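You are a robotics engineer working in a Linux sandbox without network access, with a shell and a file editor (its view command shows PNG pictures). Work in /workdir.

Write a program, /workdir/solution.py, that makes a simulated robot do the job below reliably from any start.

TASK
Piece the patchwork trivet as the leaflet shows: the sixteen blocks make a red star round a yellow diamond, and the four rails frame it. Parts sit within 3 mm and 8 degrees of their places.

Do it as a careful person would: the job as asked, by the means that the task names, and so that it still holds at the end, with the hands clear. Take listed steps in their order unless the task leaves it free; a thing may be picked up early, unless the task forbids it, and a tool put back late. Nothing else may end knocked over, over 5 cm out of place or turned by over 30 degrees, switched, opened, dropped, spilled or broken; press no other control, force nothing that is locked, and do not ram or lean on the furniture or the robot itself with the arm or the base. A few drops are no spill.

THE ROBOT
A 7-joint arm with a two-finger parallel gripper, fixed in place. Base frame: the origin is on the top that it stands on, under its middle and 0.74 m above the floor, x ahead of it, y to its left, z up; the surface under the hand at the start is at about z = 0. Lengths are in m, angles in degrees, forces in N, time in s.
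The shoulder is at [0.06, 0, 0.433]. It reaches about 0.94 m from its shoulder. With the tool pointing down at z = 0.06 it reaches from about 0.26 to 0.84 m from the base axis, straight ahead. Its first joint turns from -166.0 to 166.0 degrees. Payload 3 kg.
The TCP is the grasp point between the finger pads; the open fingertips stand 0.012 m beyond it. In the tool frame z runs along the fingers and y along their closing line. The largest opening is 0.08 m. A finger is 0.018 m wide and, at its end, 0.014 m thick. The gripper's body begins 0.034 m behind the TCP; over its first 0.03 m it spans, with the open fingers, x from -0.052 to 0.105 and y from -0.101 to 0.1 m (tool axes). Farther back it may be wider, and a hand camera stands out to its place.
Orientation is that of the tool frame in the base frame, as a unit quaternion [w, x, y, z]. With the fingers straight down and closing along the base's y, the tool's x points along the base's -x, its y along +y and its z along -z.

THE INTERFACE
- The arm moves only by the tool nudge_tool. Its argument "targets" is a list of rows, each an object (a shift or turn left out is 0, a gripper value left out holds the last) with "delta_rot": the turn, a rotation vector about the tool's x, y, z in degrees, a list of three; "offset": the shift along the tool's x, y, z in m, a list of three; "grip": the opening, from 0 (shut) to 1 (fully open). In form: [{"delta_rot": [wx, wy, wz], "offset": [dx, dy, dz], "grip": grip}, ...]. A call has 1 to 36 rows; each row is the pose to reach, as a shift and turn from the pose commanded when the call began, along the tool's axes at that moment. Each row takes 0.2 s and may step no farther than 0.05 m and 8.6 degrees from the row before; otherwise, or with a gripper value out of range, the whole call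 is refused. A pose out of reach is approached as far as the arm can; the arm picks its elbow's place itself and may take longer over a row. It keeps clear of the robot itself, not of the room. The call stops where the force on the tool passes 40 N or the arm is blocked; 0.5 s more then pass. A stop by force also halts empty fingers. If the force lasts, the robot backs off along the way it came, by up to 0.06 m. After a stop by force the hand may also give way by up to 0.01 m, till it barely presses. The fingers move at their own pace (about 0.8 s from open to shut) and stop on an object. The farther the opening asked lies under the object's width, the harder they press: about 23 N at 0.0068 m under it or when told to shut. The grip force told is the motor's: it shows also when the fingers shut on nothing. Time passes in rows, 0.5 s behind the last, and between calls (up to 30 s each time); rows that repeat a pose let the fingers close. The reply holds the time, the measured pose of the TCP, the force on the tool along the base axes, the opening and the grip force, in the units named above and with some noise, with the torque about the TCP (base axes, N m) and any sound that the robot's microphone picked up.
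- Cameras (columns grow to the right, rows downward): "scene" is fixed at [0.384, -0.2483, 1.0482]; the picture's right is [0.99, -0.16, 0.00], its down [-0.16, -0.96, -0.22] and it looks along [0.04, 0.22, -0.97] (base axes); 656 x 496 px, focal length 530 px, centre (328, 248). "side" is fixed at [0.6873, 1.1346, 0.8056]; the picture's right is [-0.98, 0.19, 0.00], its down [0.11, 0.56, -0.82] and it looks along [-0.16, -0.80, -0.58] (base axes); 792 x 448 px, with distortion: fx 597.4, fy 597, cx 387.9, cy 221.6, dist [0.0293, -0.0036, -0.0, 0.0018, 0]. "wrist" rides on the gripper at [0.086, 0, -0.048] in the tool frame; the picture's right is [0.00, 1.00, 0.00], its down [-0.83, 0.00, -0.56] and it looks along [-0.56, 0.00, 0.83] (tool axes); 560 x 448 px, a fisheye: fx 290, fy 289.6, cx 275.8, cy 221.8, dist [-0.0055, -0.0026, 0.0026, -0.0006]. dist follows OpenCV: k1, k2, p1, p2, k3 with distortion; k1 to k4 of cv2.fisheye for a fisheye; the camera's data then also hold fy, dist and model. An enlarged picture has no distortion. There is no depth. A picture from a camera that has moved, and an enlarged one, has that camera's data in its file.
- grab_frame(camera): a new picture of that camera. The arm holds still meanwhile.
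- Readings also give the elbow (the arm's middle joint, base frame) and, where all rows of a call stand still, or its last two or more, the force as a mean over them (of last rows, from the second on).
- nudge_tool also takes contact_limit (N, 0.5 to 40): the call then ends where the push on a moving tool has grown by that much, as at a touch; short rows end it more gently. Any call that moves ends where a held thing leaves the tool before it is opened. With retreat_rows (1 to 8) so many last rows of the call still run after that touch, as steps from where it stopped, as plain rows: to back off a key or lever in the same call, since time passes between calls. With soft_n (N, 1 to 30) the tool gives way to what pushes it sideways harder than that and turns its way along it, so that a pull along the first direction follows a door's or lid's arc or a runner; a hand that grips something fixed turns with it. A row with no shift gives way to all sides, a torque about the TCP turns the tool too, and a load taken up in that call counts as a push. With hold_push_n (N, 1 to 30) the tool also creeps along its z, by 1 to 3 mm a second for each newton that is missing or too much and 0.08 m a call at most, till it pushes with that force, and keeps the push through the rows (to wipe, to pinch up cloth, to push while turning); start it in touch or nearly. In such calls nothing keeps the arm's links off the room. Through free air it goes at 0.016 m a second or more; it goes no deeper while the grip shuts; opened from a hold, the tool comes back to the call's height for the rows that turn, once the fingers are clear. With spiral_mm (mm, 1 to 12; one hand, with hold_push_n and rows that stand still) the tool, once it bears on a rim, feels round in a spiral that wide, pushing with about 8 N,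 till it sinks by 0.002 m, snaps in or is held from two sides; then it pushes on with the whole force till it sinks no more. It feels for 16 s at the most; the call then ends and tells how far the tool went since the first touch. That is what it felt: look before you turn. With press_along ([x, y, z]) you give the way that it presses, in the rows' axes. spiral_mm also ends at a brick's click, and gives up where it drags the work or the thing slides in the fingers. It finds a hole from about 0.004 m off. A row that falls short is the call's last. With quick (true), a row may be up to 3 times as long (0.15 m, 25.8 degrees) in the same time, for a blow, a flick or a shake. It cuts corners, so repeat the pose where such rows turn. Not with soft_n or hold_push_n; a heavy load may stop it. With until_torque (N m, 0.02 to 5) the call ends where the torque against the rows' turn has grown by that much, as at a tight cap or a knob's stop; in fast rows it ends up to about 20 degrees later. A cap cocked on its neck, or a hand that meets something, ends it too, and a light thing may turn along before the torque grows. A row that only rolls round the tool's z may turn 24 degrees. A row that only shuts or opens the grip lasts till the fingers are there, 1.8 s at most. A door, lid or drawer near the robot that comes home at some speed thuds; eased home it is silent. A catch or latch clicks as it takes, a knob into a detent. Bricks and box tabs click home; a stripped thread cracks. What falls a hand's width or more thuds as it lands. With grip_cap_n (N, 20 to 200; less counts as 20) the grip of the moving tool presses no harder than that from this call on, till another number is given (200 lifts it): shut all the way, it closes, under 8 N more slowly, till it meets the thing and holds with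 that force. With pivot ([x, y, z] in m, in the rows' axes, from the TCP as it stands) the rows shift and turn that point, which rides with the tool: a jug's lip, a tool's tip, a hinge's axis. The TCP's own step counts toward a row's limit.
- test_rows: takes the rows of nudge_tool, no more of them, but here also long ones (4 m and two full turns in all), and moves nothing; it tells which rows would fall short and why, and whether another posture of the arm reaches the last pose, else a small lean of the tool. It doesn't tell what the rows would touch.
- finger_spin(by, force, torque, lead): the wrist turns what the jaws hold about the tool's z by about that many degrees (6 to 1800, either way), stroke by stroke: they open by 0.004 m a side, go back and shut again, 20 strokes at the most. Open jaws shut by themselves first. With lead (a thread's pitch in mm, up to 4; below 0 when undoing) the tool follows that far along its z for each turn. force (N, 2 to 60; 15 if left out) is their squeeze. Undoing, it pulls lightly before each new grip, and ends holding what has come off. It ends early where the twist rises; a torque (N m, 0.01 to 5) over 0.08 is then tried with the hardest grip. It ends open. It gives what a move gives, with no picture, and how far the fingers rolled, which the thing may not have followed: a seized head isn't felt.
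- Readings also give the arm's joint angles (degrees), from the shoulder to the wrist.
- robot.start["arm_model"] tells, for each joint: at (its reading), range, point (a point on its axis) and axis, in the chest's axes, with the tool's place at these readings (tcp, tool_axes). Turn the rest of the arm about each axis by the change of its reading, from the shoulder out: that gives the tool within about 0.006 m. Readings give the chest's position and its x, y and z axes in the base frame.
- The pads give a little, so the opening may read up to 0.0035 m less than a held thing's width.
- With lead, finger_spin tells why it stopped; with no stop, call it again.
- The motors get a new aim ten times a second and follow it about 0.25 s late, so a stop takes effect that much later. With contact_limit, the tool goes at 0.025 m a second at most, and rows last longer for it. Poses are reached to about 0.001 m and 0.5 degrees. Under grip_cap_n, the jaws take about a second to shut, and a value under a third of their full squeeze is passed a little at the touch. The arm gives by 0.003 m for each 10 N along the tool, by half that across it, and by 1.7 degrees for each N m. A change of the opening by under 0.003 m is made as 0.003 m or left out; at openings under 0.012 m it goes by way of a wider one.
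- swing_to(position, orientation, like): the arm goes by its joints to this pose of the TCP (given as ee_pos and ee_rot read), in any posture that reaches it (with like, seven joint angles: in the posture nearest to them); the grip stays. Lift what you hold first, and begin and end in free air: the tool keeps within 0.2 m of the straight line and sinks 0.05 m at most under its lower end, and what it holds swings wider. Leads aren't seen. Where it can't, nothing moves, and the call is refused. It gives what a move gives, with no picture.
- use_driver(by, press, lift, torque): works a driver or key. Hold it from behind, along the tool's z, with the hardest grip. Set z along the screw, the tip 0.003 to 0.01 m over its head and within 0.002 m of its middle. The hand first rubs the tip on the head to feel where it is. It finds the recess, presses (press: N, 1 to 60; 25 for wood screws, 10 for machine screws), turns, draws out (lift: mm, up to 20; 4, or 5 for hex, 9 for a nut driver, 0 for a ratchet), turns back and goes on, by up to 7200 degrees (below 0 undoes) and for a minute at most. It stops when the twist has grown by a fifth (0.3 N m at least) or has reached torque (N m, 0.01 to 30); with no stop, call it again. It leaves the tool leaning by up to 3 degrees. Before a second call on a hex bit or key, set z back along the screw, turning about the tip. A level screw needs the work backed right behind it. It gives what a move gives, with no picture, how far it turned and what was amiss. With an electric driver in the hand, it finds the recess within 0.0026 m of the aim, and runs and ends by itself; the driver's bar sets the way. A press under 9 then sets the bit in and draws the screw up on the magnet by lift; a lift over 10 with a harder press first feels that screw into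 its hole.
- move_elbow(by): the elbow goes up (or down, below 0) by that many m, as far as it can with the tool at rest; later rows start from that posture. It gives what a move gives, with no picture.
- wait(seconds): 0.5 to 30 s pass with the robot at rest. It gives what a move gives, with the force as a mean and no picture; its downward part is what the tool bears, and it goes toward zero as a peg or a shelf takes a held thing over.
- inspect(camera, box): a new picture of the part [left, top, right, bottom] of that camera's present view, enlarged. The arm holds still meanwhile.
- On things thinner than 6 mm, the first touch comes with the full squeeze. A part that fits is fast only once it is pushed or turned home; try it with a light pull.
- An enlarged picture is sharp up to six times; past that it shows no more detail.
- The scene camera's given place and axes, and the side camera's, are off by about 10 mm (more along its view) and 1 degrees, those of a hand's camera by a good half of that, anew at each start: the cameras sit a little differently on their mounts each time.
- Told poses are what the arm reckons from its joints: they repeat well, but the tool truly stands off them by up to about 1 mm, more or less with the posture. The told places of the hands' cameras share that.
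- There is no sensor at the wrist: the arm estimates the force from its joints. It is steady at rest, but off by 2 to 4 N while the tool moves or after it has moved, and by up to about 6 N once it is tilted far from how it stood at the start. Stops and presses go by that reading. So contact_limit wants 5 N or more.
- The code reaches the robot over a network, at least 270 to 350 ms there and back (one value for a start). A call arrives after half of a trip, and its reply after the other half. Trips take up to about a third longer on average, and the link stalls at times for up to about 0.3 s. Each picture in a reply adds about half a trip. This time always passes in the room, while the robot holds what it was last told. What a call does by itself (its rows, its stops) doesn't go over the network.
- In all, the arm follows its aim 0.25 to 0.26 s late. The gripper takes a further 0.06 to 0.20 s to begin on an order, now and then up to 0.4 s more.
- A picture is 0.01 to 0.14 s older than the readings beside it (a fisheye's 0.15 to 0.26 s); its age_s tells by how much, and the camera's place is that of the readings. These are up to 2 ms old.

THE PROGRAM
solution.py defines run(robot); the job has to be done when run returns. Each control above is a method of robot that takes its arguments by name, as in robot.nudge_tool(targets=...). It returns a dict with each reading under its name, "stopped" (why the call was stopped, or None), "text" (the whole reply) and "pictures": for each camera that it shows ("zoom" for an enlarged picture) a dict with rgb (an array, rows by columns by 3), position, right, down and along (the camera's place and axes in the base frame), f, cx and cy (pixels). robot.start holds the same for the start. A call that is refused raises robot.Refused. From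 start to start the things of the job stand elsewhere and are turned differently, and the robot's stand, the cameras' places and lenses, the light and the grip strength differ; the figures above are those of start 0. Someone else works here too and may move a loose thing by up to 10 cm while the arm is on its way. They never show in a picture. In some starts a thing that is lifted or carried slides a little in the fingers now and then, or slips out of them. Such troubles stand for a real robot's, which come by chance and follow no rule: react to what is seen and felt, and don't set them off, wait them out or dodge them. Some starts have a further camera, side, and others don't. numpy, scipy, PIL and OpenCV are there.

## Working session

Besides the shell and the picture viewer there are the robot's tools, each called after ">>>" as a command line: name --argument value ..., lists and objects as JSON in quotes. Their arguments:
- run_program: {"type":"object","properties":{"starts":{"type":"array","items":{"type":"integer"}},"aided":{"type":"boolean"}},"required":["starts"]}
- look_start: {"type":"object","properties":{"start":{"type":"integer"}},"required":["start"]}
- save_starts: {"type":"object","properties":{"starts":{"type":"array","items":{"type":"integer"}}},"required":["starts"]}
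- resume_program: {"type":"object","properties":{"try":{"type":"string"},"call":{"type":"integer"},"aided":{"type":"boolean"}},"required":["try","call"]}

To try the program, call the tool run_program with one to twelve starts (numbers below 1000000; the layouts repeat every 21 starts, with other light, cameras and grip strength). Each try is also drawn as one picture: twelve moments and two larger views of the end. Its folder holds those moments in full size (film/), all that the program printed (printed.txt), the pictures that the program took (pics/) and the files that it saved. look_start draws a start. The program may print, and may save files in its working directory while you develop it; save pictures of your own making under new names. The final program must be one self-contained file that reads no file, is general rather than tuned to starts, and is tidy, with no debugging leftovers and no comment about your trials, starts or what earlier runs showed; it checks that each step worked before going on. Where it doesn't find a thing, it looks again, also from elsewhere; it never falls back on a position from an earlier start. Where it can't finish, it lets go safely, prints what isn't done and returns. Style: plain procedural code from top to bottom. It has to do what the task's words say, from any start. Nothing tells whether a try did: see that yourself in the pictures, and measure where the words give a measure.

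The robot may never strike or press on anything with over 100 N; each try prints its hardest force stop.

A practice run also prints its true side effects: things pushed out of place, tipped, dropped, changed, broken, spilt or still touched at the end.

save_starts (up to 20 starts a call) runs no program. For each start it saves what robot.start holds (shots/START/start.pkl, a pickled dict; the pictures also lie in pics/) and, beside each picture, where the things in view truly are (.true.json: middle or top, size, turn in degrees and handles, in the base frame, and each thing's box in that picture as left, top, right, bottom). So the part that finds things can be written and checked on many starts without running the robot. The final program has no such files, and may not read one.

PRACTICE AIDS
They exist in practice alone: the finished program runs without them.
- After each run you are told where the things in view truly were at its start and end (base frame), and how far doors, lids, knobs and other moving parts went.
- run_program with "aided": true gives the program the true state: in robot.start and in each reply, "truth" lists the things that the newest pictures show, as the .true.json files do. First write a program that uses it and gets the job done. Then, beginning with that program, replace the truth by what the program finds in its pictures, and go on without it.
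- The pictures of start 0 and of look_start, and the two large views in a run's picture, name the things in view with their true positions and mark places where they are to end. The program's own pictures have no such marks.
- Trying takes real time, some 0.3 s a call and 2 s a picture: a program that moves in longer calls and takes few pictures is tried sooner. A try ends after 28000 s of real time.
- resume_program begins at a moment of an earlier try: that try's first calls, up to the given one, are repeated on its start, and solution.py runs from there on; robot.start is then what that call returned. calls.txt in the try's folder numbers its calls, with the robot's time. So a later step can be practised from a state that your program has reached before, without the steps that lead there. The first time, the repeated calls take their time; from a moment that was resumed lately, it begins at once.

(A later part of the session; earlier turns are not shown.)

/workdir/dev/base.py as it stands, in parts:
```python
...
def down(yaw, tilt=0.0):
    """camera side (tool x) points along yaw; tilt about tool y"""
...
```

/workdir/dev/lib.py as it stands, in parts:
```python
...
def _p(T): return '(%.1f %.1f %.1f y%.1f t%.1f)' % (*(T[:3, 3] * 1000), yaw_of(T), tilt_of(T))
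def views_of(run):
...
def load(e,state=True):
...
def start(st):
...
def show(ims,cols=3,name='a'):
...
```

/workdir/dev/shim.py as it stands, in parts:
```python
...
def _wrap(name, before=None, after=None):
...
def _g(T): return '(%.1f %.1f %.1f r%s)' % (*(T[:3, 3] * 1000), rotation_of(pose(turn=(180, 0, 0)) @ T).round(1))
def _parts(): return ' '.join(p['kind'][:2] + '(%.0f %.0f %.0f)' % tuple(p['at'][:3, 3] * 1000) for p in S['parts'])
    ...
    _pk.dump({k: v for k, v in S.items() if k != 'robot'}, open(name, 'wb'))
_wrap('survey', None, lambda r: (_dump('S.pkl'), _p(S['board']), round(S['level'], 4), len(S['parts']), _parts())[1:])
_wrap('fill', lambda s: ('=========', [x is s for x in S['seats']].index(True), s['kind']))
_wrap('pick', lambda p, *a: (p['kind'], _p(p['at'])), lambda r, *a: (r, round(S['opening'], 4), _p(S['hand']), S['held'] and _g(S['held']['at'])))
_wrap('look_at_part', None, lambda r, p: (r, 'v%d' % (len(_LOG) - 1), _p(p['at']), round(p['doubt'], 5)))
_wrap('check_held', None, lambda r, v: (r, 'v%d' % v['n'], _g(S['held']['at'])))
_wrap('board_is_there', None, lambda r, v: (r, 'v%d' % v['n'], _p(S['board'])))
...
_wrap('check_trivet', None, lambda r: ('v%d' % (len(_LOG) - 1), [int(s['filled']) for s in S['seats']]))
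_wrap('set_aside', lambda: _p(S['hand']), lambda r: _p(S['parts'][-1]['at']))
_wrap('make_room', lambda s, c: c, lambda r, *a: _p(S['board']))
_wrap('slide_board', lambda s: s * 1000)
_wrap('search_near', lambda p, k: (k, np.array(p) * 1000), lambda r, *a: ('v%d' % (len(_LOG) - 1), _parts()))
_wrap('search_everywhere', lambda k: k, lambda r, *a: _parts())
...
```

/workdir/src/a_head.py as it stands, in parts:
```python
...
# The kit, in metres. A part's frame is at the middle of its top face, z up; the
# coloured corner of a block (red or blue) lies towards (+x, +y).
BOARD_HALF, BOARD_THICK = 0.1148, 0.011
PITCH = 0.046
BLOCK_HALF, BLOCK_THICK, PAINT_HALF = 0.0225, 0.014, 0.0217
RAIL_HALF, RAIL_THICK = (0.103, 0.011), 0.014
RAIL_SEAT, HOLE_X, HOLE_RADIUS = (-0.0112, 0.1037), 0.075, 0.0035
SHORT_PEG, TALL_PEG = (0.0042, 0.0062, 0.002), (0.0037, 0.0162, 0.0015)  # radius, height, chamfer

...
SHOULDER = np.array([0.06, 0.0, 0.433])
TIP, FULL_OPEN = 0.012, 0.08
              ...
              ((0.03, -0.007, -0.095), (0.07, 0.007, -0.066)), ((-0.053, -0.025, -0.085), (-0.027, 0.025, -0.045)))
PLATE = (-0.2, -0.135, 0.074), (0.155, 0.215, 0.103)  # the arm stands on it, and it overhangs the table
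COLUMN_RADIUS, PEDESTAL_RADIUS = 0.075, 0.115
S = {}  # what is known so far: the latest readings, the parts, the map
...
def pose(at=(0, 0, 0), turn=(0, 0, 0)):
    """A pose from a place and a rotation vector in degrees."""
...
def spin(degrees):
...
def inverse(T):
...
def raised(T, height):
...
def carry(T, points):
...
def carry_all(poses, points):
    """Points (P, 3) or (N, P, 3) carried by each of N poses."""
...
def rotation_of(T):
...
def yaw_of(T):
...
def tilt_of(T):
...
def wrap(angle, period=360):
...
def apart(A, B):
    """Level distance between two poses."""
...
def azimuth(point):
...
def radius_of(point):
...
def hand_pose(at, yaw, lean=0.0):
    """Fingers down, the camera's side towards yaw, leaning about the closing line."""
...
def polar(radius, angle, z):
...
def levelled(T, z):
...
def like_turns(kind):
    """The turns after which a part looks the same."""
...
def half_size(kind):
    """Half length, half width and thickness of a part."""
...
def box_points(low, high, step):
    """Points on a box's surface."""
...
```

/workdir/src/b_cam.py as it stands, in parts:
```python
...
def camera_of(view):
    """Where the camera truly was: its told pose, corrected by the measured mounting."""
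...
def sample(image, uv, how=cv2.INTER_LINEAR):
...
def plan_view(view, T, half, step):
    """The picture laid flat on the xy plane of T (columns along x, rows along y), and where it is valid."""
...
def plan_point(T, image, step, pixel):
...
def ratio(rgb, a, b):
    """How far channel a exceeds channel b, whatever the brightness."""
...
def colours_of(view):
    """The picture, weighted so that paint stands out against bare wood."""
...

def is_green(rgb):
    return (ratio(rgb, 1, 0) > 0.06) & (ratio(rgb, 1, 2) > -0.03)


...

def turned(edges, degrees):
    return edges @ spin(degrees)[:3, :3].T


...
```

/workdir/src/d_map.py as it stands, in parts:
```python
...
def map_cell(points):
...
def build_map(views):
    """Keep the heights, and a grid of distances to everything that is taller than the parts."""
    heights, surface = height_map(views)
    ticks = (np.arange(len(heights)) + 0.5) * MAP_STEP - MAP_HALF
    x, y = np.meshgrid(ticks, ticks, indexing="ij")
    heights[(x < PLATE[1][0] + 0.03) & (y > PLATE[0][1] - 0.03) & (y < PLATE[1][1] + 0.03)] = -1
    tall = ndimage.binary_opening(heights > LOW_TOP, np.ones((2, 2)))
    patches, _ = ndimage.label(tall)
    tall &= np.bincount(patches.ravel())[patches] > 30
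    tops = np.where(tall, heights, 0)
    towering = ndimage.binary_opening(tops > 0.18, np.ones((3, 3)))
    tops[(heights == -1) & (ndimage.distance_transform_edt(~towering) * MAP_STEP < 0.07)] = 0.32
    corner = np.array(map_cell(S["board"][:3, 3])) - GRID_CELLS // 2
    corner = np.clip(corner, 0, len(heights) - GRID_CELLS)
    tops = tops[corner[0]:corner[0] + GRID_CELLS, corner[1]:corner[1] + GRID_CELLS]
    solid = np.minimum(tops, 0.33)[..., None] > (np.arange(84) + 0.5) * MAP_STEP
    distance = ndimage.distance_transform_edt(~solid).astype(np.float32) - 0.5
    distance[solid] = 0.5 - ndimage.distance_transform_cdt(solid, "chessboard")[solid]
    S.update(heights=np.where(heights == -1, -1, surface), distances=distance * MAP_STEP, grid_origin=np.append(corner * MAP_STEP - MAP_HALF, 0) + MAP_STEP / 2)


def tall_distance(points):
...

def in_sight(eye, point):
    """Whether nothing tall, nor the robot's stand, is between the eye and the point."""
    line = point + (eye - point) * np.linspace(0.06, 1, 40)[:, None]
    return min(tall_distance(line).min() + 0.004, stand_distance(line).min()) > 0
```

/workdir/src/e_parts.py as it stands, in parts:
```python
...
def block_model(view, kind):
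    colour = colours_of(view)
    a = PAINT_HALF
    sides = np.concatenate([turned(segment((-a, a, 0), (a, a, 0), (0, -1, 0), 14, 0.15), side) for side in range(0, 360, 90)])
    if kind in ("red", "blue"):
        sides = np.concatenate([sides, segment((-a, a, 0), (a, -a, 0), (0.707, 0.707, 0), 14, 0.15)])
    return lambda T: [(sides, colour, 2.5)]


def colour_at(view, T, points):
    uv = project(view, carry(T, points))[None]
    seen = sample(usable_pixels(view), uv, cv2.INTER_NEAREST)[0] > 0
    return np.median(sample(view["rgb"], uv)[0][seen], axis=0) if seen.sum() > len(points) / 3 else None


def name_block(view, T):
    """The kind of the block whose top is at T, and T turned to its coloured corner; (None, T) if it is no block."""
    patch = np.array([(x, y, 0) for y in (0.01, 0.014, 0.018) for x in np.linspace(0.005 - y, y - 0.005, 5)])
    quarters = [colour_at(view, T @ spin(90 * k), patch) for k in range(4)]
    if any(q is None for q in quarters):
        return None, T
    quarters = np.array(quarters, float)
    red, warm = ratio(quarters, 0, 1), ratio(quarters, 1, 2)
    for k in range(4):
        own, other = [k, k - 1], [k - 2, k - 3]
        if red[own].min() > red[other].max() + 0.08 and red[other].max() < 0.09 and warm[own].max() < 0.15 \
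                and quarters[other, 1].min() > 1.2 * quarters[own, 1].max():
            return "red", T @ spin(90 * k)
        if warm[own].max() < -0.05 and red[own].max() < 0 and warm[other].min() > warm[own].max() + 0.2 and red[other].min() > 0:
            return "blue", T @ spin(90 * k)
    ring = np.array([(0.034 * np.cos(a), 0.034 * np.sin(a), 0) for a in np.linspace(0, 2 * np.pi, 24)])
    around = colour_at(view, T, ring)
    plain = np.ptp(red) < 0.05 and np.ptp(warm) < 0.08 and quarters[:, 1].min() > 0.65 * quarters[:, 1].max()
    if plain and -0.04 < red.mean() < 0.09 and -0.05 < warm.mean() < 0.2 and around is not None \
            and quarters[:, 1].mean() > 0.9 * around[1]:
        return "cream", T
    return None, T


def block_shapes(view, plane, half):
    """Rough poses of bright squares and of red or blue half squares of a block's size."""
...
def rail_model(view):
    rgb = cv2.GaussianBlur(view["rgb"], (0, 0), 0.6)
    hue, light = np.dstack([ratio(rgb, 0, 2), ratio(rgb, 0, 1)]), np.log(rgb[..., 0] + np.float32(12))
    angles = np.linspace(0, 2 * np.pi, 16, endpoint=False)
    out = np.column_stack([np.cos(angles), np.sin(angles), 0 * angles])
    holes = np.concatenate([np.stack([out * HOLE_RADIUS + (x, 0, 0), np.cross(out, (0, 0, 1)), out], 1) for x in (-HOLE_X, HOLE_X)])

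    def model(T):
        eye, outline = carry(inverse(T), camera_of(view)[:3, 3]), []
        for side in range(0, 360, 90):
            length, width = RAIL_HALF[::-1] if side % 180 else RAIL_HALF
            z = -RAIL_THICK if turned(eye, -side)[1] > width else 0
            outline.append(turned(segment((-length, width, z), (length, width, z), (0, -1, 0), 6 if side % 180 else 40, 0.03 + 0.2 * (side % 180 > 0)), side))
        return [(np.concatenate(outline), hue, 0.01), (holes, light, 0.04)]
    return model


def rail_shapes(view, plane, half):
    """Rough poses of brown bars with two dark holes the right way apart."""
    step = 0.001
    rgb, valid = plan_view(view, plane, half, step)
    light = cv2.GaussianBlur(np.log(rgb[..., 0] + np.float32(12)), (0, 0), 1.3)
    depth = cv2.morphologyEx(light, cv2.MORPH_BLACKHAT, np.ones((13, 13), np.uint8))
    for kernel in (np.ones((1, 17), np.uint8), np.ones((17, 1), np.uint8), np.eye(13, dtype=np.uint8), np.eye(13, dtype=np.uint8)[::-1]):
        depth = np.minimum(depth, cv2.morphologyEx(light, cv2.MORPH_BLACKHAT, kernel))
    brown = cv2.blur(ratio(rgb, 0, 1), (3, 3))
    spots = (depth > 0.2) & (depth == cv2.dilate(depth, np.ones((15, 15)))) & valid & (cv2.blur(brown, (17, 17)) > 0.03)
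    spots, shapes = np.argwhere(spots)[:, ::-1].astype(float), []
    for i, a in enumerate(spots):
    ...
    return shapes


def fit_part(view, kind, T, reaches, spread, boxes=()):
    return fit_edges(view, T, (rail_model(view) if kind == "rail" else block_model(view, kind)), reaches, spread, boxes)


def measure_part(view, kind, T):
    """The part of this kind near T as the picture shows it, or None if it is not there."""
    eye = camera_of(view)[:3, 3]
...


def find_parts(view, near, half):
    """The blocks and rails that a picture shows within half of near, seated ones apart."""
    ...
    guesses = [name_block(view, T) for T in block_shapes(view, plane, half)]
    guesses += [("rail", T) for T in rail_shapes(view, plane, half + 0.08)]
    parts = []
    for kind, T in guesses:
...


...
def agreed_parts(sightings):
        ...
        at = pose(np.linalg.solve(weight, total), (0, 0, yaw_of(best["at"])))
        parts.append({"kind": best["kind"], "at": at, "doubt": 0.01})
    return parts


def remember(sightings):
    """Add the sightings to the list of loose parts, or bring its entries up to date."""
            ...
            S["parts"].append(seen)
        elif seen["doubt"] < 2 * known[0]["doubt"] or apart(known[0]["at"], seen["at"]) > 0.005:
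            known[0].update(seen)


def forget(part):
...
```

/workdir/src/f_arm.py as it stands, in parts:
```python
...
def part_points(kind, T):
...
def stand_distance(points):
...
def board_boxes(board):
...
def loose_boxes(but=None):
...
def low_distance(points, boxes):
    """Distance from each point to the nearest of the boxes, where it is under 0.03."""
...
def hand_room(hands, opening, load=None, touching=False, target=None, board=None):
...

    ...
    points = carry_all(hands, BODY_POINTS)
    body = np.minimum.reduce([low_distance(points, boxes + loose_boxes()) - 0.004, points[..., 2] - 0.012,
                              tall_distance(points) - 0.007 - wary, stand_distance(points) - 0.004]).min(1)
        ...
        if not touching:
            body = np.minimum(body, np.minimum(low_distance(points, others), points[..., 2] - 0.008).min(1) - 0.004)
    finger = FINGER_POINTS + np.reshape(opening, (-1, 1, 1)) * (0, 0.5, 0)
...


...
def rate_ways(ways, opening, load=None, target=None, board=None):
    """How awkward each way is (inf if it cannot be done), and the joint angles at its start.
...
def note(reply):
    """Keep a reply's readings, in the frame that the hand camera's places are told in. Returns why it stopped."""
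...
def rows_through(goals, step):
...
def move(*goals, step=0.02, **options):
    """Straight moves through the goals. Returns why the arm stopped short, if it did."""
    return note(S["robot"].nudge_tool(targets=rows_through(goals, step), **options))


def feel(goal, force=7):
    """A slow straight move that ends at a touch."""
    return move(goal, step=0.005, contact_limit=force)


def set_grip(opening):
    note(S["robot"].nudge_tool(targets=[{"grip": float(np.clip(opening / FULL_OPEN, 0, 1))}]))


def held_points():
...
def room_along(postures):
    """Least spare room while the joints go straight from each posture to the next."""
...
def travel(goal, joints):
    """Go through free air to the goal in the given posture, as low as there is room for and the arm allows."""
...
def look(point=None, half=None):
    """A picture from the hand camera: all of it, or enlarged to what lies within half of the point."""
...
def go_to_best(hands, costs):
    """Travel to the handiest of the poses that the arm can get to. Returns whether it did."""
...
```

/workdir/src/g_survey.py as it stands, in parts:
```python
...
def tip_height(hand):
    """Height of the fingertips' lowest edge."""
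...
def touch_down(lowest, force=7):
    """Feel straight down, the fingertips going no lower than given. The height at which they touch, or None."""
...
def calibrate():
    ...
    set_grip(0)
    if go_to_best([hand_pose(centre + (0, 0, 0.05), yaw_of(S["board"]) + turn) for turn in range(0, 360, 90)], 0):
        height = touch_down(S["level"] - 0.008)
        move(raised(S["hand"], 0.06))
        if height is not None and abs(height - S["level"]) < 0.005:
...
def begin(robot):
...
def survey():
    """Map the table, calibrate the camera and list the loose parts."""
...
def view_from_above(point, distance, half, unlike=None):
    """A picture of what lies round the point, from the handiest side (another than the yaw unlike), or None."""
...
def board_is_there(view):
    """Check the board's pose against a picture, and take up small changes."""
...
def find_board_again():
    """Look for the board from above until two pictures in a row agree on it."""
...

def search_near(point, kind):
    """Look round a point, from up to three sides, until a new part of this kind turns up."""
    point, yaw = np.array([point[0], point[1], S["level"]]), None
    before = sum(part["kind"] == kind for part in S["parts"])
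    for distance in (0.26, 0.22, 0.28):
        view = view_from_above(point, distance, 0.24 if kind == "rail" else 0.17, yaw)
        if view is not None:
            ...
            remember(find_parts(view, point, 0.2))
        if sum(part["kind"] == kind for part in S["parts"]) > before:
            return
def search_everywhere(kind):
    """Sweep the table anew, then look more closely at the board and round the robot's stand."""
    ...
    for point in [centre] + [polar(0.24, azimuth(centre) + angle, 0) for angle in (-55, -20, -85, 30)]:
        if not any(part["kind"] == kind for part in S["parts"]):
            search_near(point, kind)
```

```bash
cd /workdir; cat > dev/t25.py <<'EOF'
exec(open('dev/lib.py').read())
start(0); V=views_of('015_start0'); ims=[cv2.resize(load(V[n])['rgb'],(420,420)) for n in (25,27,32,37)]
V=views_of('015_start7'); ims+=[cv2.resize(load(V[n])['rgb'],(420,420)) for n in (55,56)]
S.update({k:x for k,x in pickle.load(open('runs/015_start7/S.pkl','rb')).items()})
for n in (55,56,57,58):
    v=load(V[n]); T=pose((.7701,.1438,.022),(0,0,-17))
    print(n,name_block(v,T)[0],[(_p(t),name_block(v,t)[0]) for t in block_shapes(v,pose((.77,.145,.021)),.09)],fit_part(v,'blue',T,(.005,.003,.0015),(.01,.01,.01,10,10,10))[1],in_sight(camera_of(v)[:3,3],T[:3,3]))
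    patch = np.array([(x, y, 0) for y in (0.01, 0.014, 0.018) for x in np.linspace(0.005 - y, y - 0.005, 5)])
    print([colour_at(v,T@spin(90*k),patch) for k in range(4)])
show(ims,3)
EOF
python dev/t25.py
```

```text
55 None [('(771.5 146.6 21.0 y-16.9 t0.0)', None), ('(708.0 209.7 21.0 y43.5 t0.0)', 'cream')] 0.7142857142857143 True
[array([104., 139., 216.]), array([255., 255., 124.]), array([255., 255., 126.]), array([107., 141., 216.])]
56 None [('(708.2 208.9 21.0 y43.5 t0.0)', 'cream'), ('(771.6 145.8 21.0 y-16.6 t0.0)', None)] 0.7714285714285715 True
[array([101., 136., 211.]), array([255., 255., 126.]), array([255., 255., 130.]), array([103., 137., 211.])]
57 None [('(707.8 208.2 21.0 y43.4 t0.0)', 'cream'), ('(771.4 145.3 21.0 y-16.7 t0.0)', None)] 0.8428571428571429 True
[array([104., 140., 216.]), array([255., 255., 125.]), array([255., 255., 127.]), array([104., 140., 216.])]
58 blue [('(708.1 208.6 21.0 y42.9 t0.0)', 'cream'), ('(771.4 145.5 21.0 y163.3 t0.0)', None)] 0.8 True
[array([ 97., 130., 204.]), array([255., 254., 122.]), array([255., 254., 125.]), array([ 99., 132., 204.])]
```

View /workdir/tmp/a.png

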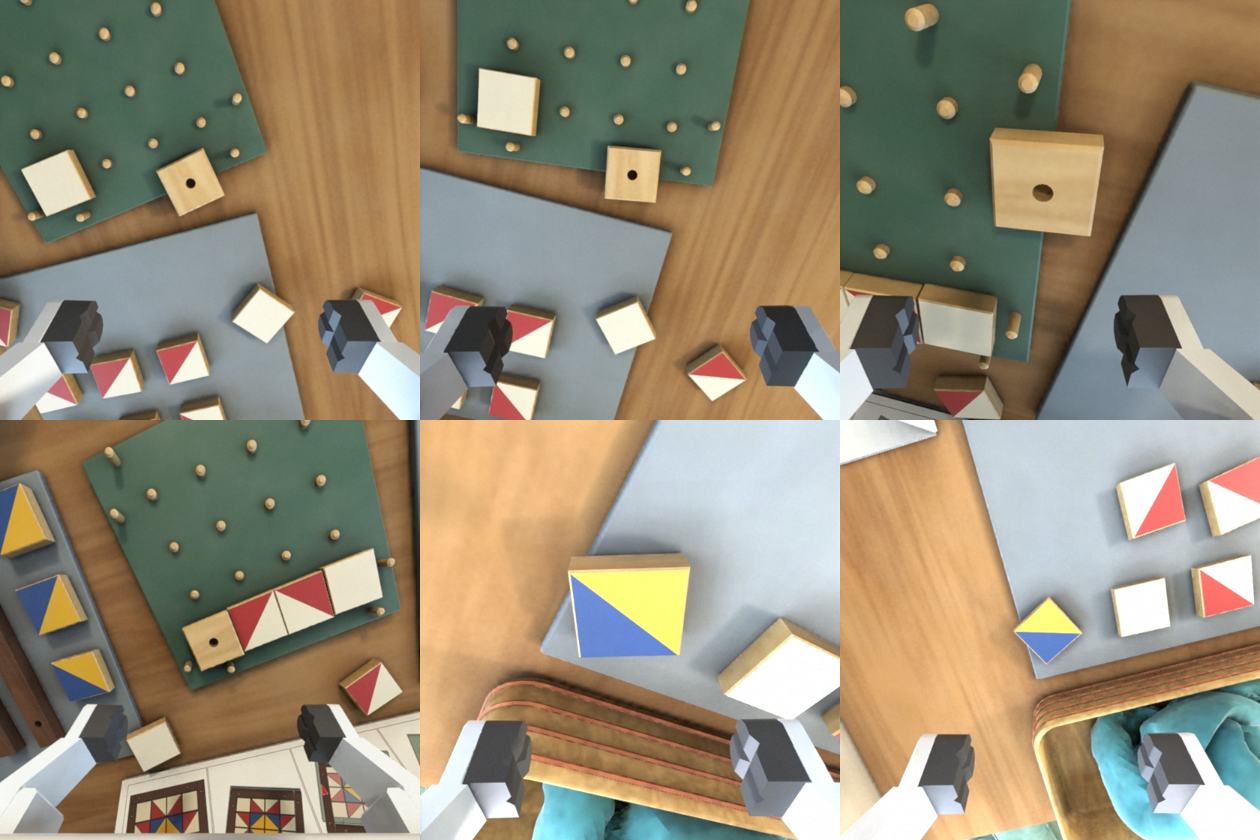

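```bash
cd /workdir; python - <<'EOF'
def edit(path,*pairs):
    s=open(path).read()
    for a,b in pairs:
        assert s.count(a)==1,(path,a,s.count(a))
        s=s.replace(a,b)
    open(path,'w').write(s)
edit('src/a_head.py',
("# coloured corner of a block (red or blue) lies towards (+x, +y).","# coloured corner of a block (red or blue) lies towards (+x, +y). A block that lies\n# upside down shows bare wood with a hole, and its kind is \"blank\"."),
("BLOCK_HALF, BLOCK_THICK, PAINT_HALF = 0.0225, 0.014, 0.0217","BLOCK_HALF, BLOCK_THICK, PAINT_HALF, SOCKET_RADIUS = 0.0225, 0.014, 0.0217, 0.0045"),
("PLATE = (-0.2","MAT_THICK = 0.008\nPLATE = (-0.2") if 0 else ("SHORT_PEG, TALL_PEG","MAT_THICK = 0.008\nSHORT_PEG, TALL_PEG"),
)
edit('src/b_cam.py',
("def turned(edges, degrees):",'''def circle(x, radius):
    """Points round a hole on the x axis, in the same form."""
    angles = np.linspace(0, 2 * np.pi, 16, endpoint=False)
    out = np.column_stack([np.cos(angles), np.sin(angles), 0 * angles])
    return np.stack([out * radius + (x, 0, 0), np.cross(out, (0, 0, 1)), out], 1)


def turned(edges, degrees):'''),
("def is_green(rgb):",'''def lightness(rgb):
    return np.log(rgb[..., 0] + np.float32(12))


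def is_green(rgb):'''))
edit('src/d_map.py',
("    S.update(heights=np.where(heights == -1, -1, surface),","    surface[heights == -1] = -1\n    S[\"floor\"] = MAT_THICK * ndimage.binary_dilation((surface > MAT_THICK / 2) | (surface == -1), iterations=2)\n    S.update(heights=surface,"),
("def in_sight(eye, point):",'''def floor_distance(points):
    """Height above the table, or above a mat where there may be one."""
    return points[..., 2] - (S["floor"][map_cell(points)] if "floor" in S else MAT_THICK)


def in_sight(eye, point):'''))
edit('src/e_parts.py',
('''    colour = colours_of(view)
    a = PAINT_HALF
''','''    colour = colours_of(view)
    a = PAINT_HALF if kind in ("red", "blue") else (PAINT_HALF + BLOCK_HALF) / 2
'''),
('''    return lambda T: [(sides, colour, 2.5)]
''','''    socket = [(circle(0, SOCKET_RADIUS), lightness(view["rgb"]), 0.04)] if kind == "blank" else []
    return lambda T: [(sides, colour, 2.5)] + socket
'''),
('''def colour_at(view, T, points):''','''def colour_at(view, T, points, percentile=50):'''),
('''return np.median(sample(view["rgb"], uv)[0][seen], axis=0) if''','''return np.percentile(sample(view["rgb"], uv)[0][seen], percentile, axis=0) if'''),
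("and red[other].min() > 0:","and red[other].min() > -0.03:"),
('''    ring = np.array([(0.034 * np.cos(a), 0.034 * np.sin(a), 0) for a in np.linspace(0, 2 * np.pi, 24)])
    around = colour_at(view, T, ring)
    plain = np.ptp(red) < 0.05 and np.ptp(warm) < 0.08 and quarters[:, 1].min() > 0.65 * quarters[:, 1].max()
    if plain and -0.04 < red.mean() < 0.09 and -0.05 < warm.mean() < 0.2 and around is not None \\
            and quarters[:, 1].mean() > 0.9 * around[1]:
        return "cream", T
    return None, T
''','''    around, middle = colour_at(view, T, circle(0, 0.034)[:, 0]), colour_at(view, T, circle(0, 0.003)[:, 0], 15)
    if around is None or middle is None or np.ptp(red) > 0.05 or np.ptp(warm) > 0.08 or quarters[:, 1].min() < 0.65 * quarters[:, 1].max():
        return None, T
    if middle[1] < 0.7 * quarters[:, 1].min():
        return "blank" if -0.01 < red.mean() < 0.14 and 0.04 < warm.mean() < 0.3 else None, T
    if -0.04 < red.mean() < 0.09 and -0.05 < warm.mean() < 0.2 and quarters[:, 1].mean() > 0.9 * around[1]:
        return "cream", T
    return None, T
'''),
('''    hue, light = np.dstack([ratio(rgb, 0, 2), ratio(rgb, 0, 1)]), np.log(rgb[..., 0] + np.float32(12))
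    angles = np.linspace(0, 2 * np.pi, 16, endpoint=False)
    out = np.column_stack([np.cos(angles), np.sin(angles), 0 * angles])
    holes = np.concatenate([np.stack([out * HOLE_RADIUS + (x, 0, 0), np.cross(out, (0, 0, 1)), out], 1) for x in (-HOLE_X, HOLE_X)])
''','''    hue, light = np.dstack([ratio(rgb, 0, 2), ratio(rgb, 0, 1)]), lightness(rgb)
    holes = np.concatenate([circle(x, HOLE_RADIUS) for x in (-HOLE_X, HOLE_X)])
'''))
s=open('src/e_parts.py').read()
a=s.index('def rail_shapes'); b=s.index('def fit_part')
s=s[:a]+'''def holed_shapes(view, plane, half):
    """Rough poses of rails (brown bars with two dark holes the right way apart) and of blanks (squares round one)."""
    step = 0.001
    rgb, valid = plan_view(view, plane, half, step)
    light = cv2.GaussianBlur(lightness(rgb), (0, 0), 1.3)
    depth = cv2.morphologyEx(light, cv2.MORPH_BLACKHAT, np.ones((13, 13), np.uint8))
    for kernel in (np.ones((1, 17), np.uint8), np.ones((17, 1), np.uint8), np.eye(13, dtype=np.uint8), np.eye(13, dtype=np.uint8)[::-1]):
        depth = np.minimum(depth, cv2.morphologyEx(light, cv2.MORPH_BLACKHAT, kernel))
    depth, brown = cv2.GaussianBlur(depth, (0, 0), 1.5), cv2.blur(ratio(rgb, 0, 1), (3, 3))
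    spots = (depth > 0.16) & (depth == cv2.dilate(depth, np.ones((15, 15)))) & valid & (cv2.blur(brown, (17, 17)) > 0.01)
    spots, shapes = np.argwhere(spots)[:, ::-1].astype(float), []
    smooth = cv2.GaussianBlur(rgb.astype(np.float32), (0, 0), 1.5)
    edges = np.minimum(np.linalg.norm(np.dstack(np.gradient(smooth, axis=(0, 1))), axis=2), 12)
    square = box_points((-BLOCK_HALF, -BLOCK_HALF, 0), (BLOCK_HALF, BLOCK_HALF, 0.001), 0.002) / step
    square = square[np.abs(square[:, :2]).max(1) > BLOCK_HALF / step - 0.1]
    squares = np.array([turned(square, turn)[:, :2] for turn in range(0, 90, 3)])
    for i, a in enumerate(spots):
        if np.ptp(sample(light, a + circle(0, 0.013 / step)[None, :, 0, :2])) < 0.3:
            turn = 3 * sample(edges, a + squares).mean(1).argmax()
            shapes.append(("blank", pose(plan_point(plane, rgb, step, a), (0, 0, turn + yaw_of(plane)))))
        for b in spots[:i][abs(np.linalg.norm(spots[:i] - a, axis=1) * step / (2 * HOLE_X) - 1) < 0.13]:
            line = (a + (b - a) * np.r_[-0.12:-0.06:3j, 0.08:0.92:30j, 1.06:1.12:3j][:, None])[None]
            if sample(brown, line).min() > 0.03 and np.ptp(sample(light, line)) < 0.8:
                turn = np.degrees(np.arctan2(*(b - a)[::-1]))
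                shapes.append(("rail", pose(plan_point(plane, rgb, step, (a + b) / 2), (0, 0, turn + yaw_of(plane)))))
    return shapes


'''+s[b:]
a=s.index('def measure_part'); b=s.index('def find_parts')
s=s[:a]+'''def along_sight(T, eye, rise):
    """T slid along the line of sight until its top has risen by so much."""
    ray = eye - T[:3, 3]
    return pose(ray * rise / (ray @ T[:3, 2])) @ T


def measure_part(view, kind, T):
    """The part of this kind near T as the picture shows it, or None if it is not there."""
    eye = camera_of(view)[:3, 3]
    distance = np.linalg.norm(eye - T[:3, 3])
    lean = (3, 3) if kind == "rail" else (10, 10)
    T, share, _ = fit_part(view, kind, T, (0.005, 0.003, 0.0015), (0.01, 0.01, 0.01 if distance < 0.3 else 0.002, *lean, 10))
    if share < 0.6 or not -0.008 < T[2, 3] - S["level"] < 0.05 or not in_sight(eye, T[:3, 3]):
        return None
    if kind != "rail":
        name, T = name_block(view, T)
        if name != kind:
            return None
    if distance > 0.2 and not over_board(kind, T):
        T = along_sight(T, eye, np.clip(T[2, 3], BLOCK_THICK, BLOCK_THICK + MAT_THICK) - T[2, 3])
    return {"kind": kind, "at": T, "doubt": distance / share, "eye": eye}


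def over_board(kind, T):
    local = carry(inverse(S["board"]), part_points(kind, T))
    return np.abs(local[:, :2]).max(1).min() < BOARD_HALF - 0.006


'''+s[b:]
s=s.replace('''    guesses += [("rail", T) for T in rail_shapes(view, plane, half + 0.08)]
''','''    guesses += holed_shapes(view, plane, half + 0.08)
''')
s=s.replace('"at": at, "doubt": 0.01}','"at": at, "doubt": 0.22}')
s=s.replace('''seen["doubt"] < 2 * known[0]["doubt"] or apart(known[0]["at"], seen["at"]) > 0.005''','''seen["doubt"] < 1.1 * known[0]["doubt"] or seen["kind"] != known[0]["kind"] or apart(known[0]["at"], seen["at"]) > 0.008''')
s=s.replace("def fit_part(view, kind, T, reaches, spread, boxes=()):","def fit_part(view, kind, T, reaches, spread):").replace("reaches, spread, boxes)\n\n\ndef along","reaches, spread)\n\n\ndef along")
open('src/e_parts.py','w').write(s)
edit('src/f_arm.py',
("points[..., 2] - 0.012,","floor_distance(points) - 0.004,"),
("points[..., 2] - 0.008).min(1) - 0.004)","floor_distance(points)).min(1) - 0.004)"),
('''    return note(S["robot"].nudge_tool(targets=rows_through(goals, step), **options))
''','''    rows = rows_through(goals, step)
    stopped = note(S["robot"].nudge_tool(targets=rows[:36], **options))
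    return move(goals[-1], step=step, **options) if len(rows) > 36 and not stopped else stopped
'''),
('''def feel(goal, force=7):
    """A slow straight move that ends at a touch."""
    return move(goal, step=0.005, contact_limit=force)
''','''def feel(goal, force=7, step=0.0022):
    """A slow straight move that ends at a touch."""
    return move(goal, step=step, contact_limit=force)
'''))
edit('src/g_survey.py',
('''hand_pose(centre + (0, 0, 0.05), yaw_of(S["board"]) + turn) for turn in range(0, 360, 90)], 0):
''','''hand_pose(centre + (0, 0, 0.05), yaw_of(S["board"]) + turn) for turn in range(0, 360, 90)], 0):
        feel(raised(S["hand"], -0.028), step=0.005)
'''),
('''    """Look round a point, from up to three sides, until a new part of this kind turns up."""''','''    """Look round a point, from up to three sides, until a part of this kind or an upside-down block turns up."""'''),
('''    before = sum(part["kind"] == kind for part in S["parts"])
''','''    before = count_loose(kind, "blank")
'''),
('''        if sum(part["kind"] == kind for part in S["parts"]) > before:''','''        if count_loose(kind, "blank") > before:'''),
('''        if not any(part["kind"] == kind for part in S["parts"]):''','''        if not count_loose(kind, "blank"):'''),
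('''def search_near(point, kind):''','''def count_loose(*kinds):
    return sum(part["kind"] in kinds for part in S["parts"])


def search_near(point, kind):'''))
EOF
cat > src/h_job.py <<'EOF'
# ---------------------------------------------------------------- picking

def grasp(turn, along, lean, depth):
    """A hand pose in a part's frame: the fingertips' lowest edge is depth under its top and along from its middle."""
    hand = hand_pose((0, 0, 0), 0, lean)
    edge = carry(hand, (-0.009 * np.clip(lean / 30, -1, 1), 0, TIP))
    return spin(turn) @ pose((along - edge[0], 0, -depth - tip_height(hand))) @ hand


def fine_grasps(kind):
    """Shallow grasps, from which a part can be let down beside its neighbours: poses and costs, by turn and variant."""
    if kind == "rail":
        turns, shifts, depth = (0, 180), (0, -0.02, 0.02, -0.04, 0.04, -0.06, 0.06), 0.007
    else:
        turns, shifts, depth = (0, 90, 180, 270), (0, -0.009, 0.009), 0.0055
    variants = [(along, lean) for along in shifts for lean in (0, -12, 12, 25, 40)]
    hands = [[grasp(turn, along, lean, depth + abs(lean) * 4e-5) for along, lean in variants] for turn in turns]
    return np.array(hands), np.array([[abs(along) / max(shifts) + abs(lean) / 8 for along, lean in variants]] * len(turns))


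def coarse_grasps(kind):
    """Grasps at any lean, and for blocks at any turn, to bring a part out of an awkward place."""
    turns, shifts = ((0, 180), np.arange(-0.08, 0.09, 0.02)) if kind == "rail" else (range(0, 360, 15), (0, -0.007, 0.007, -0.014, 0.014))
    choices = [(turn, along, lean, depth) for turn in turns for along in shifts for lean in (0, -12, 15, 30, 40, 50, 57)
               for depth in (0.009, 0.006) if turn % 90 == 0 or abs(along) < 0.01]
    costs = [1.5 * (turn % 45 > 0) + 1.0 * (turn % 90 > 0) + 0.6 * abs(along) / max(shifts) + abs(lean) / 60 + 0.5 * (depth < 0.008)
             for turn, along, lean, depth in choices]
    return np.array([grasp(*choice) for choice in choices]), np.array(costs)


def turning_grasps():
    """Grasps by a block's near end with the hand leaning far over, from which it can be stood on an edge."""
    return np.array([grasp(turn, -0.01, 50, 0.009) for turn in range(0, 360, 90)]), np.zeros(4)


def grip_widths(kind, hands):
    """How wide a part is along the closing line, for hand poses in its frame."""
    return 2 * np.abs(hands[:, :2, 1]) @ half_size(kind)[:2]


def plan_pick(part, grasps, costs):
    """The best way to take the part with one of the grasps, or None."""
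    kind, at = part["kind"], part["at"]
    if tilt_of(at) < 2.5:
        at = levelled(at, at[2, 3])
    grasps, costs = grasps[np.isfinite(costs)], costs[np.isfinite(costs)]
    hands, widths = at @ grasps, grip_widths(kind, grasps)
    load = carry_all(inverse(grasps), part_points(kind, np.eye(4)))
    outward = pose(np.array(polar(0.06, azimuth(at[:3, 3]), 0.038)) - (SHOULDER[0], 0, 0))
    hovers = ((0, raised(hands, 0.055)), (0.4, outward @ hands), (0.5, raised(hands, 0.025) @ pose((0, 0, -0.05))))
    for shunned in S["shunned"]:
        costs = costs + 2.5 * ((np.abs(hands - shunned)[:, :3, 3].max(1) < 0.012) & (np.abs(hands - shunned)[:, :3, :3].max((1, 2)) < 0.15))
    best = None
    for (hover_cost, hover), (gap_cost, gap) in itertools.product(hovers, ((0, 0.012), (0.6, 0.006))):
        worth = np.flatnonzero(costs + hover_cost + gap_cost < (best["cost"] if best else np.inf))
        if not len(worth):
            continue
        ways = np.stack([hover, raised(hands, 0.022), hands], 1)[worth]
        awkward, joints = rate_ways(ways, widths[worth] + gap, load[worth], part)
        total = awkward + costs[worth] + hover_cost + gap_cost + np.abs(joints - S["joints"]).max(1) / 300
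        k = total.argmin()
        if total[k] < (best["cost"] if best else np.inf):
            best = {"cost": total[k], "way": ways[k], "joints": joints[k], "at": at, "width": widths[worth[k]], "gap": gap}
    return best


def nearly_at(hand):
    step = inverse(S["hand"]) @ hand
    return np.linalg.norm(step[:3, 3]) < 0.025 and np.linalg.norm(rotation_of(step)) < 22


def in_reach(way):
    return "would fall short" not in S["robot"].test_rows(targets=rows_through(way, 0.02))


def look_at_part(part):
    """Measure the part and its neighbours from close by. Returns whether it is where it was thought to be."""
    kind, point = part["kind"], part["at"][:3, 3]
    view = look(point, 0.13 if kind == "rail" else 0.075)
    sightings = find_parts(view, point, 0.09)
    own = [seen for seen in sightings if seen["kind"] == kind and apart(seen["at"], part["at"]) < 0.018]
    own = own[0] if own else measure_part(view, kind, part["at"])
    remember(sightings)
    if own:
        part.update(own)
    return bool(own)


def look_again_for(part):
    forget(part)
    search_near(part["at"][:3, 3], part["kind"])


def holding():
    return S["opening"] > 0.012


def hover_over(part, grasps, costs):
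    """Bring the shut fingers above the part and measure it from there. Returns the plan for taking it, or None."""
    if S["opening"] > 0.003:
        set_grip(0)
    looked = False
    for attempt in range(5):
        plan = plan_pick(part, grasps, costs)
        if plan is None:
            return None
        if looked and nearly_at(plan["way"][0]):
            if in_reach(plan["way"]):
                return plan
            S["shunned"].append(plan["way"][-1])
            continue
        S["shunned"].append(plan["way"][-1])
        if not nearly_at(plan["way"][0]):
            travel(plan["way"][0], plan["joints"])
        looked = look_at_part(part)
        if not looked:
            look_again_for(part)
            return None
        S["shunned"].pop()
    return None


def close_on(part, plan):
    """Feel for the part's top, as a picture tells its height too roughly, then grip it. Returns whether that worked."""
    hover, low, hand = plan["way"]
    in_hand = inverse(hand) @ plan["at"]
    depth = -tip_height(inverse(in_hand))
    if move(hover, low, raised(hand, depth + 0.006)) or not feel(raised(hand, depth - 0.007)):
        return False
    part["at"] = along_sight(plan["at"], part["eye"], tip_height(inverse(plan["at"]) @ S["hand"]))
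    hand = part["at"] @ inverse(in_hand)
    move(raised(hand, depth + 0.004))
    set_grip(plan["width"] + plan["gap"])
    if feel(hand, step=0.003) and S["hand"][2, 3] > hand[2, 3] + 0.0015:
        return False
    if set_grip(0) or not 2 * half_size(part["kind"])[1] - 0.004 < S["opening"] < plan["width"] + 0.003:
        set_grip(plan["width"] + plan["gap"])
        return False
    in_hand[[0, 2], 3] = (inverse(S["hand"]) @ part["at"])[[0, 2], 3]
    S["held"] = {"kind": part["kind"], "at": in_hand}
    forget(part)
    return True


def pick(part, grasps, costs):
    """Take the part with the best of the grasps. Returns whether the hand now holds it."""
    plan = hover_over(part, grasps, costs)
    if plan is None:
        return False
    hover, low, hand = plan["way"]
    taken = close_on(part, plan)
    stopped = move(raised(S["hand"], low[2, 3] - S["hand"][2, 3]), hover, step=0.012)
    if stopped or taken and not holding():
        raise RuntimeError(stopped or "the part slipped out")
    if not taken:
        S["shunned"].append(hand)
        look_again_for(part)
    return taken


def held_as_taken():
    """Check in a picture that the part has not slid in the fingers; if it has, find out roughly how it hangs."""
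    kind, in_hand = S["held"]["kind"], S["held"]["at"]
    view = look(carry(S["hand"], (0.05 if kind == "rail" else 0.01, 0, 0.008)), 0.05)

    def fit(guess, spread):
        x, y, z, roll, pitch, yaw = spread
        spread = spread if abs(guess[1, 1]) > 0.7 else (y, x, z, pitch, roll, yaw)
        T, share, _ = fit_part(view, kind, view["hand"] @ guess, (0.003, 0.002, 0.001), spread)
        return share, inverse(view["hand"]) @ T

    share, seen = fit(in_hand, (0.003, 0.0004, 1e-6, 1e-3, 3, 0.8))
    shift = part_points(kind, seen) - part_points(kind, in_hand)
    if share > 0.6 and np.linalg.norm(shift, axis=1).max() < 0.003:
        in_hand[:2, 3] += 0.5 * (seen - in_hand)[:2, 3]
        return True
    slips = itertools.product((0, -0.006, 0.006), (0, 0.004), (0, -12, 12, -24, 24, -38, 38))
    guesses = [pose((x, 0, z + 0.01), (0, pitch, 0)) @ pose((0, 0, -0.01)) @ in_hand for x, z, pitch in slips]
    share, seen = max((fit(guess, (0.003, 0.0004, 0.002, 0.8, 5, 0.8)) for guess in guesses), key=lambda result: result[0])
    if share > 0.6:
        S["held"]["at"] = seen
    return False


# ---------------------------------------------------------------- setting a part aside, to take it anew

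def flat_height(points):
    """For each set of points: the height of the mapped surface under them if it is all flat and low, else nan."""
    heights = S["heights"][map_cell(points)]
    least, low, middle, high, most = np.percentile(heights, (0, 10, 50, 90, 100), axis=-1)
    return np.where((least > -0.015) & (most < 0.016) & (high - low < 0.005), middle, np.nan)


def free_places(kind):
    """Poses on the table with room all round for a part, the handiest first, and their costs."""
    hx, hy, _ = half_size(kind)
    ticks = np.arange(-0.45, 0.46, 0.025)
    spots = np.stack(np.meshgrid(ticks, ticks, [0]), -1).reshape(-1, 3) + S["board"][:3, 3]
    spots = spots[(radius_of(spots) > 0.31) & (radius_of(spots) < 0.68)]
    places = np.array([pose(spot, (0, 0, turn)) for spot in spots for turn in range(0, 360, 30)])
    around = carry_all(places, box_points((-hx - 0.024, -hy - 0.024, 0), (hx + 0.024, hy + 0.024, 0), 0.012))
    room = np.minimum(low_distance(around, board_boxes(S["board"]) + loose_boxes()), tall_distance(around) - 0.05).min(1)
    places[:, 2, 3] = flat_height(around)
    costs = 4 * abs(radius_of(places[:, :3, 3]) - 0.45)
    costs += sum(weight * np.linalg.norm(places[:, :2, 3] - T[:2, 3], axis=1) for weight, T in ((3, S["board"]), (2, S["hand"])))
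    free = np.flatnonzero(np.isfinite(places[:, 2, 3]) & (room > 0.004))
    free = free[np.argsort(costs[free])[:500]]
    return places[free], costs[free]


def lower_till_touch():
    """Lower the held part until it rests on something."""
    lowest = carry(S["hand"], held_points())[:, 2].min()
    touched = feel(raised(S["hand"], min(0.0, 0.014 - lowest)), step=0.005) or feel(raised(S["hand"], -0.035))
    if not touched or not holding():
        raise RuntimeError("the part could not be set down")


def lower_at_free_place(pitches, then=()):
    """Rest the held part on a free place, pitched by the first of the angles that leaves the hand room.

    There must also be room for the hand to lean by each of the angles in then.
    """
    places, costs = free_places(S["held"]["kind"])
    for pitch in pitches if len(places) else ():
        hands = places @ inverse(S["held"]["at"]) @ pose(turn=(0, -pitch, 0))
        points = carry_all(hands, held_points())
        hands[:, :3, 3] += places[:, :3, 3] - np.column_stack([points[..., :2].mean(1), points[..., 2].min(1)])
        ways = np.stack([raised(hands, 0.055), raised(hands, 0.02), hands] + [hands @ pose(turn=(0, lean, 0)) for lean in then], 1)
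        awkward, joints = rate_ways(ways, S["opening"], held_points())
        best = (awkward + costs + np.abs(joints - S["joints"]).max(1) / 200).argmin()
        if np.isfinite(awkward[best]):
            travel(ways[best, 0], joints[best])
            lower_till_touch()
            return
    raise RuntimeError("there is no room to set the part down")


def release():
    """Open the fingers a little. Returns where the part was."""
    at = S["hand"] @ S["held"]["at"]
    set_grip(S["opening"] + 0.012)
    S["held"] = None
    return at


def set_aside(pitches=(0, 10, -10, 20, -20, 30, -30, 40, -40, 50, -50)):
    """Put the held part down where there is room on all sides, and see how it lies."""
    kind = S["held"]["kind"]
    lower_at_free_place(pitches)
    at = release()
    move(raised(S["hand"], 0.055))
    if abs(pitches[0]) > 90:
        search_near(at[:3, 3], "red", "blue", "cream")
    else:
        top = part_points(kind, at)[:, 2].min() + half_size(kind)[2]
        S["parts"].append({"kind": kind, "at": levelled(at, top), "doubt": 1.0})


def turn_over():
    """Stand the held, upside-down block on an edge, grip it anew leaning the other way, and lay it down face up."""
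    lower_at_free_place((88, 84, 80), then=(25, 50, 70))
    at = release()
    middle = carry(at, (0, 0, -BLOCK_THICK / 2))
    stopped = move(hand_pose(middle + (0, 0, 0.014), yaw_of(S["hand"]), 35), step=0.005, contact_limit=12) or set_grip(0)
    if stopped or not holding():
        raise RuntimeError("the block did not stay on its edge")
    S["held"] = {"kind": "blank", "at": inverse(S["hand"]) @ at}
    move(raised(S["hand"], 0.045), step=0.012)
    set_aside((170, 160, 150, 140, 130))


def move_out(part):
    """Take the part in any way that works and set it down in the open, face up if possible. Returns whether there was a way."""
    if part["kind"] == "blank" and plan_pick(part, *turning_grasps()):
        if pick(part, *turning_grasps()):
            turn_over()
        return True
    grasps, costs = coarse_grasps(part["kind"])
    if not plan_pick(part, grasps, costs):
        return False
    if pick(part, grasps, costs):
        set_aside()
    return True


EOF
cat > src/i_seat.py <<'EOF'
# ---------------------------------------------------------------- room at a seat

def seating_ways(seat, board, grasps):
    """For hand poses in the part's frame: the ways down to where the fingertips just clear the neighbours' tops."""
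    ways = []
    for hand in board @ seat["at"] @ grasps:
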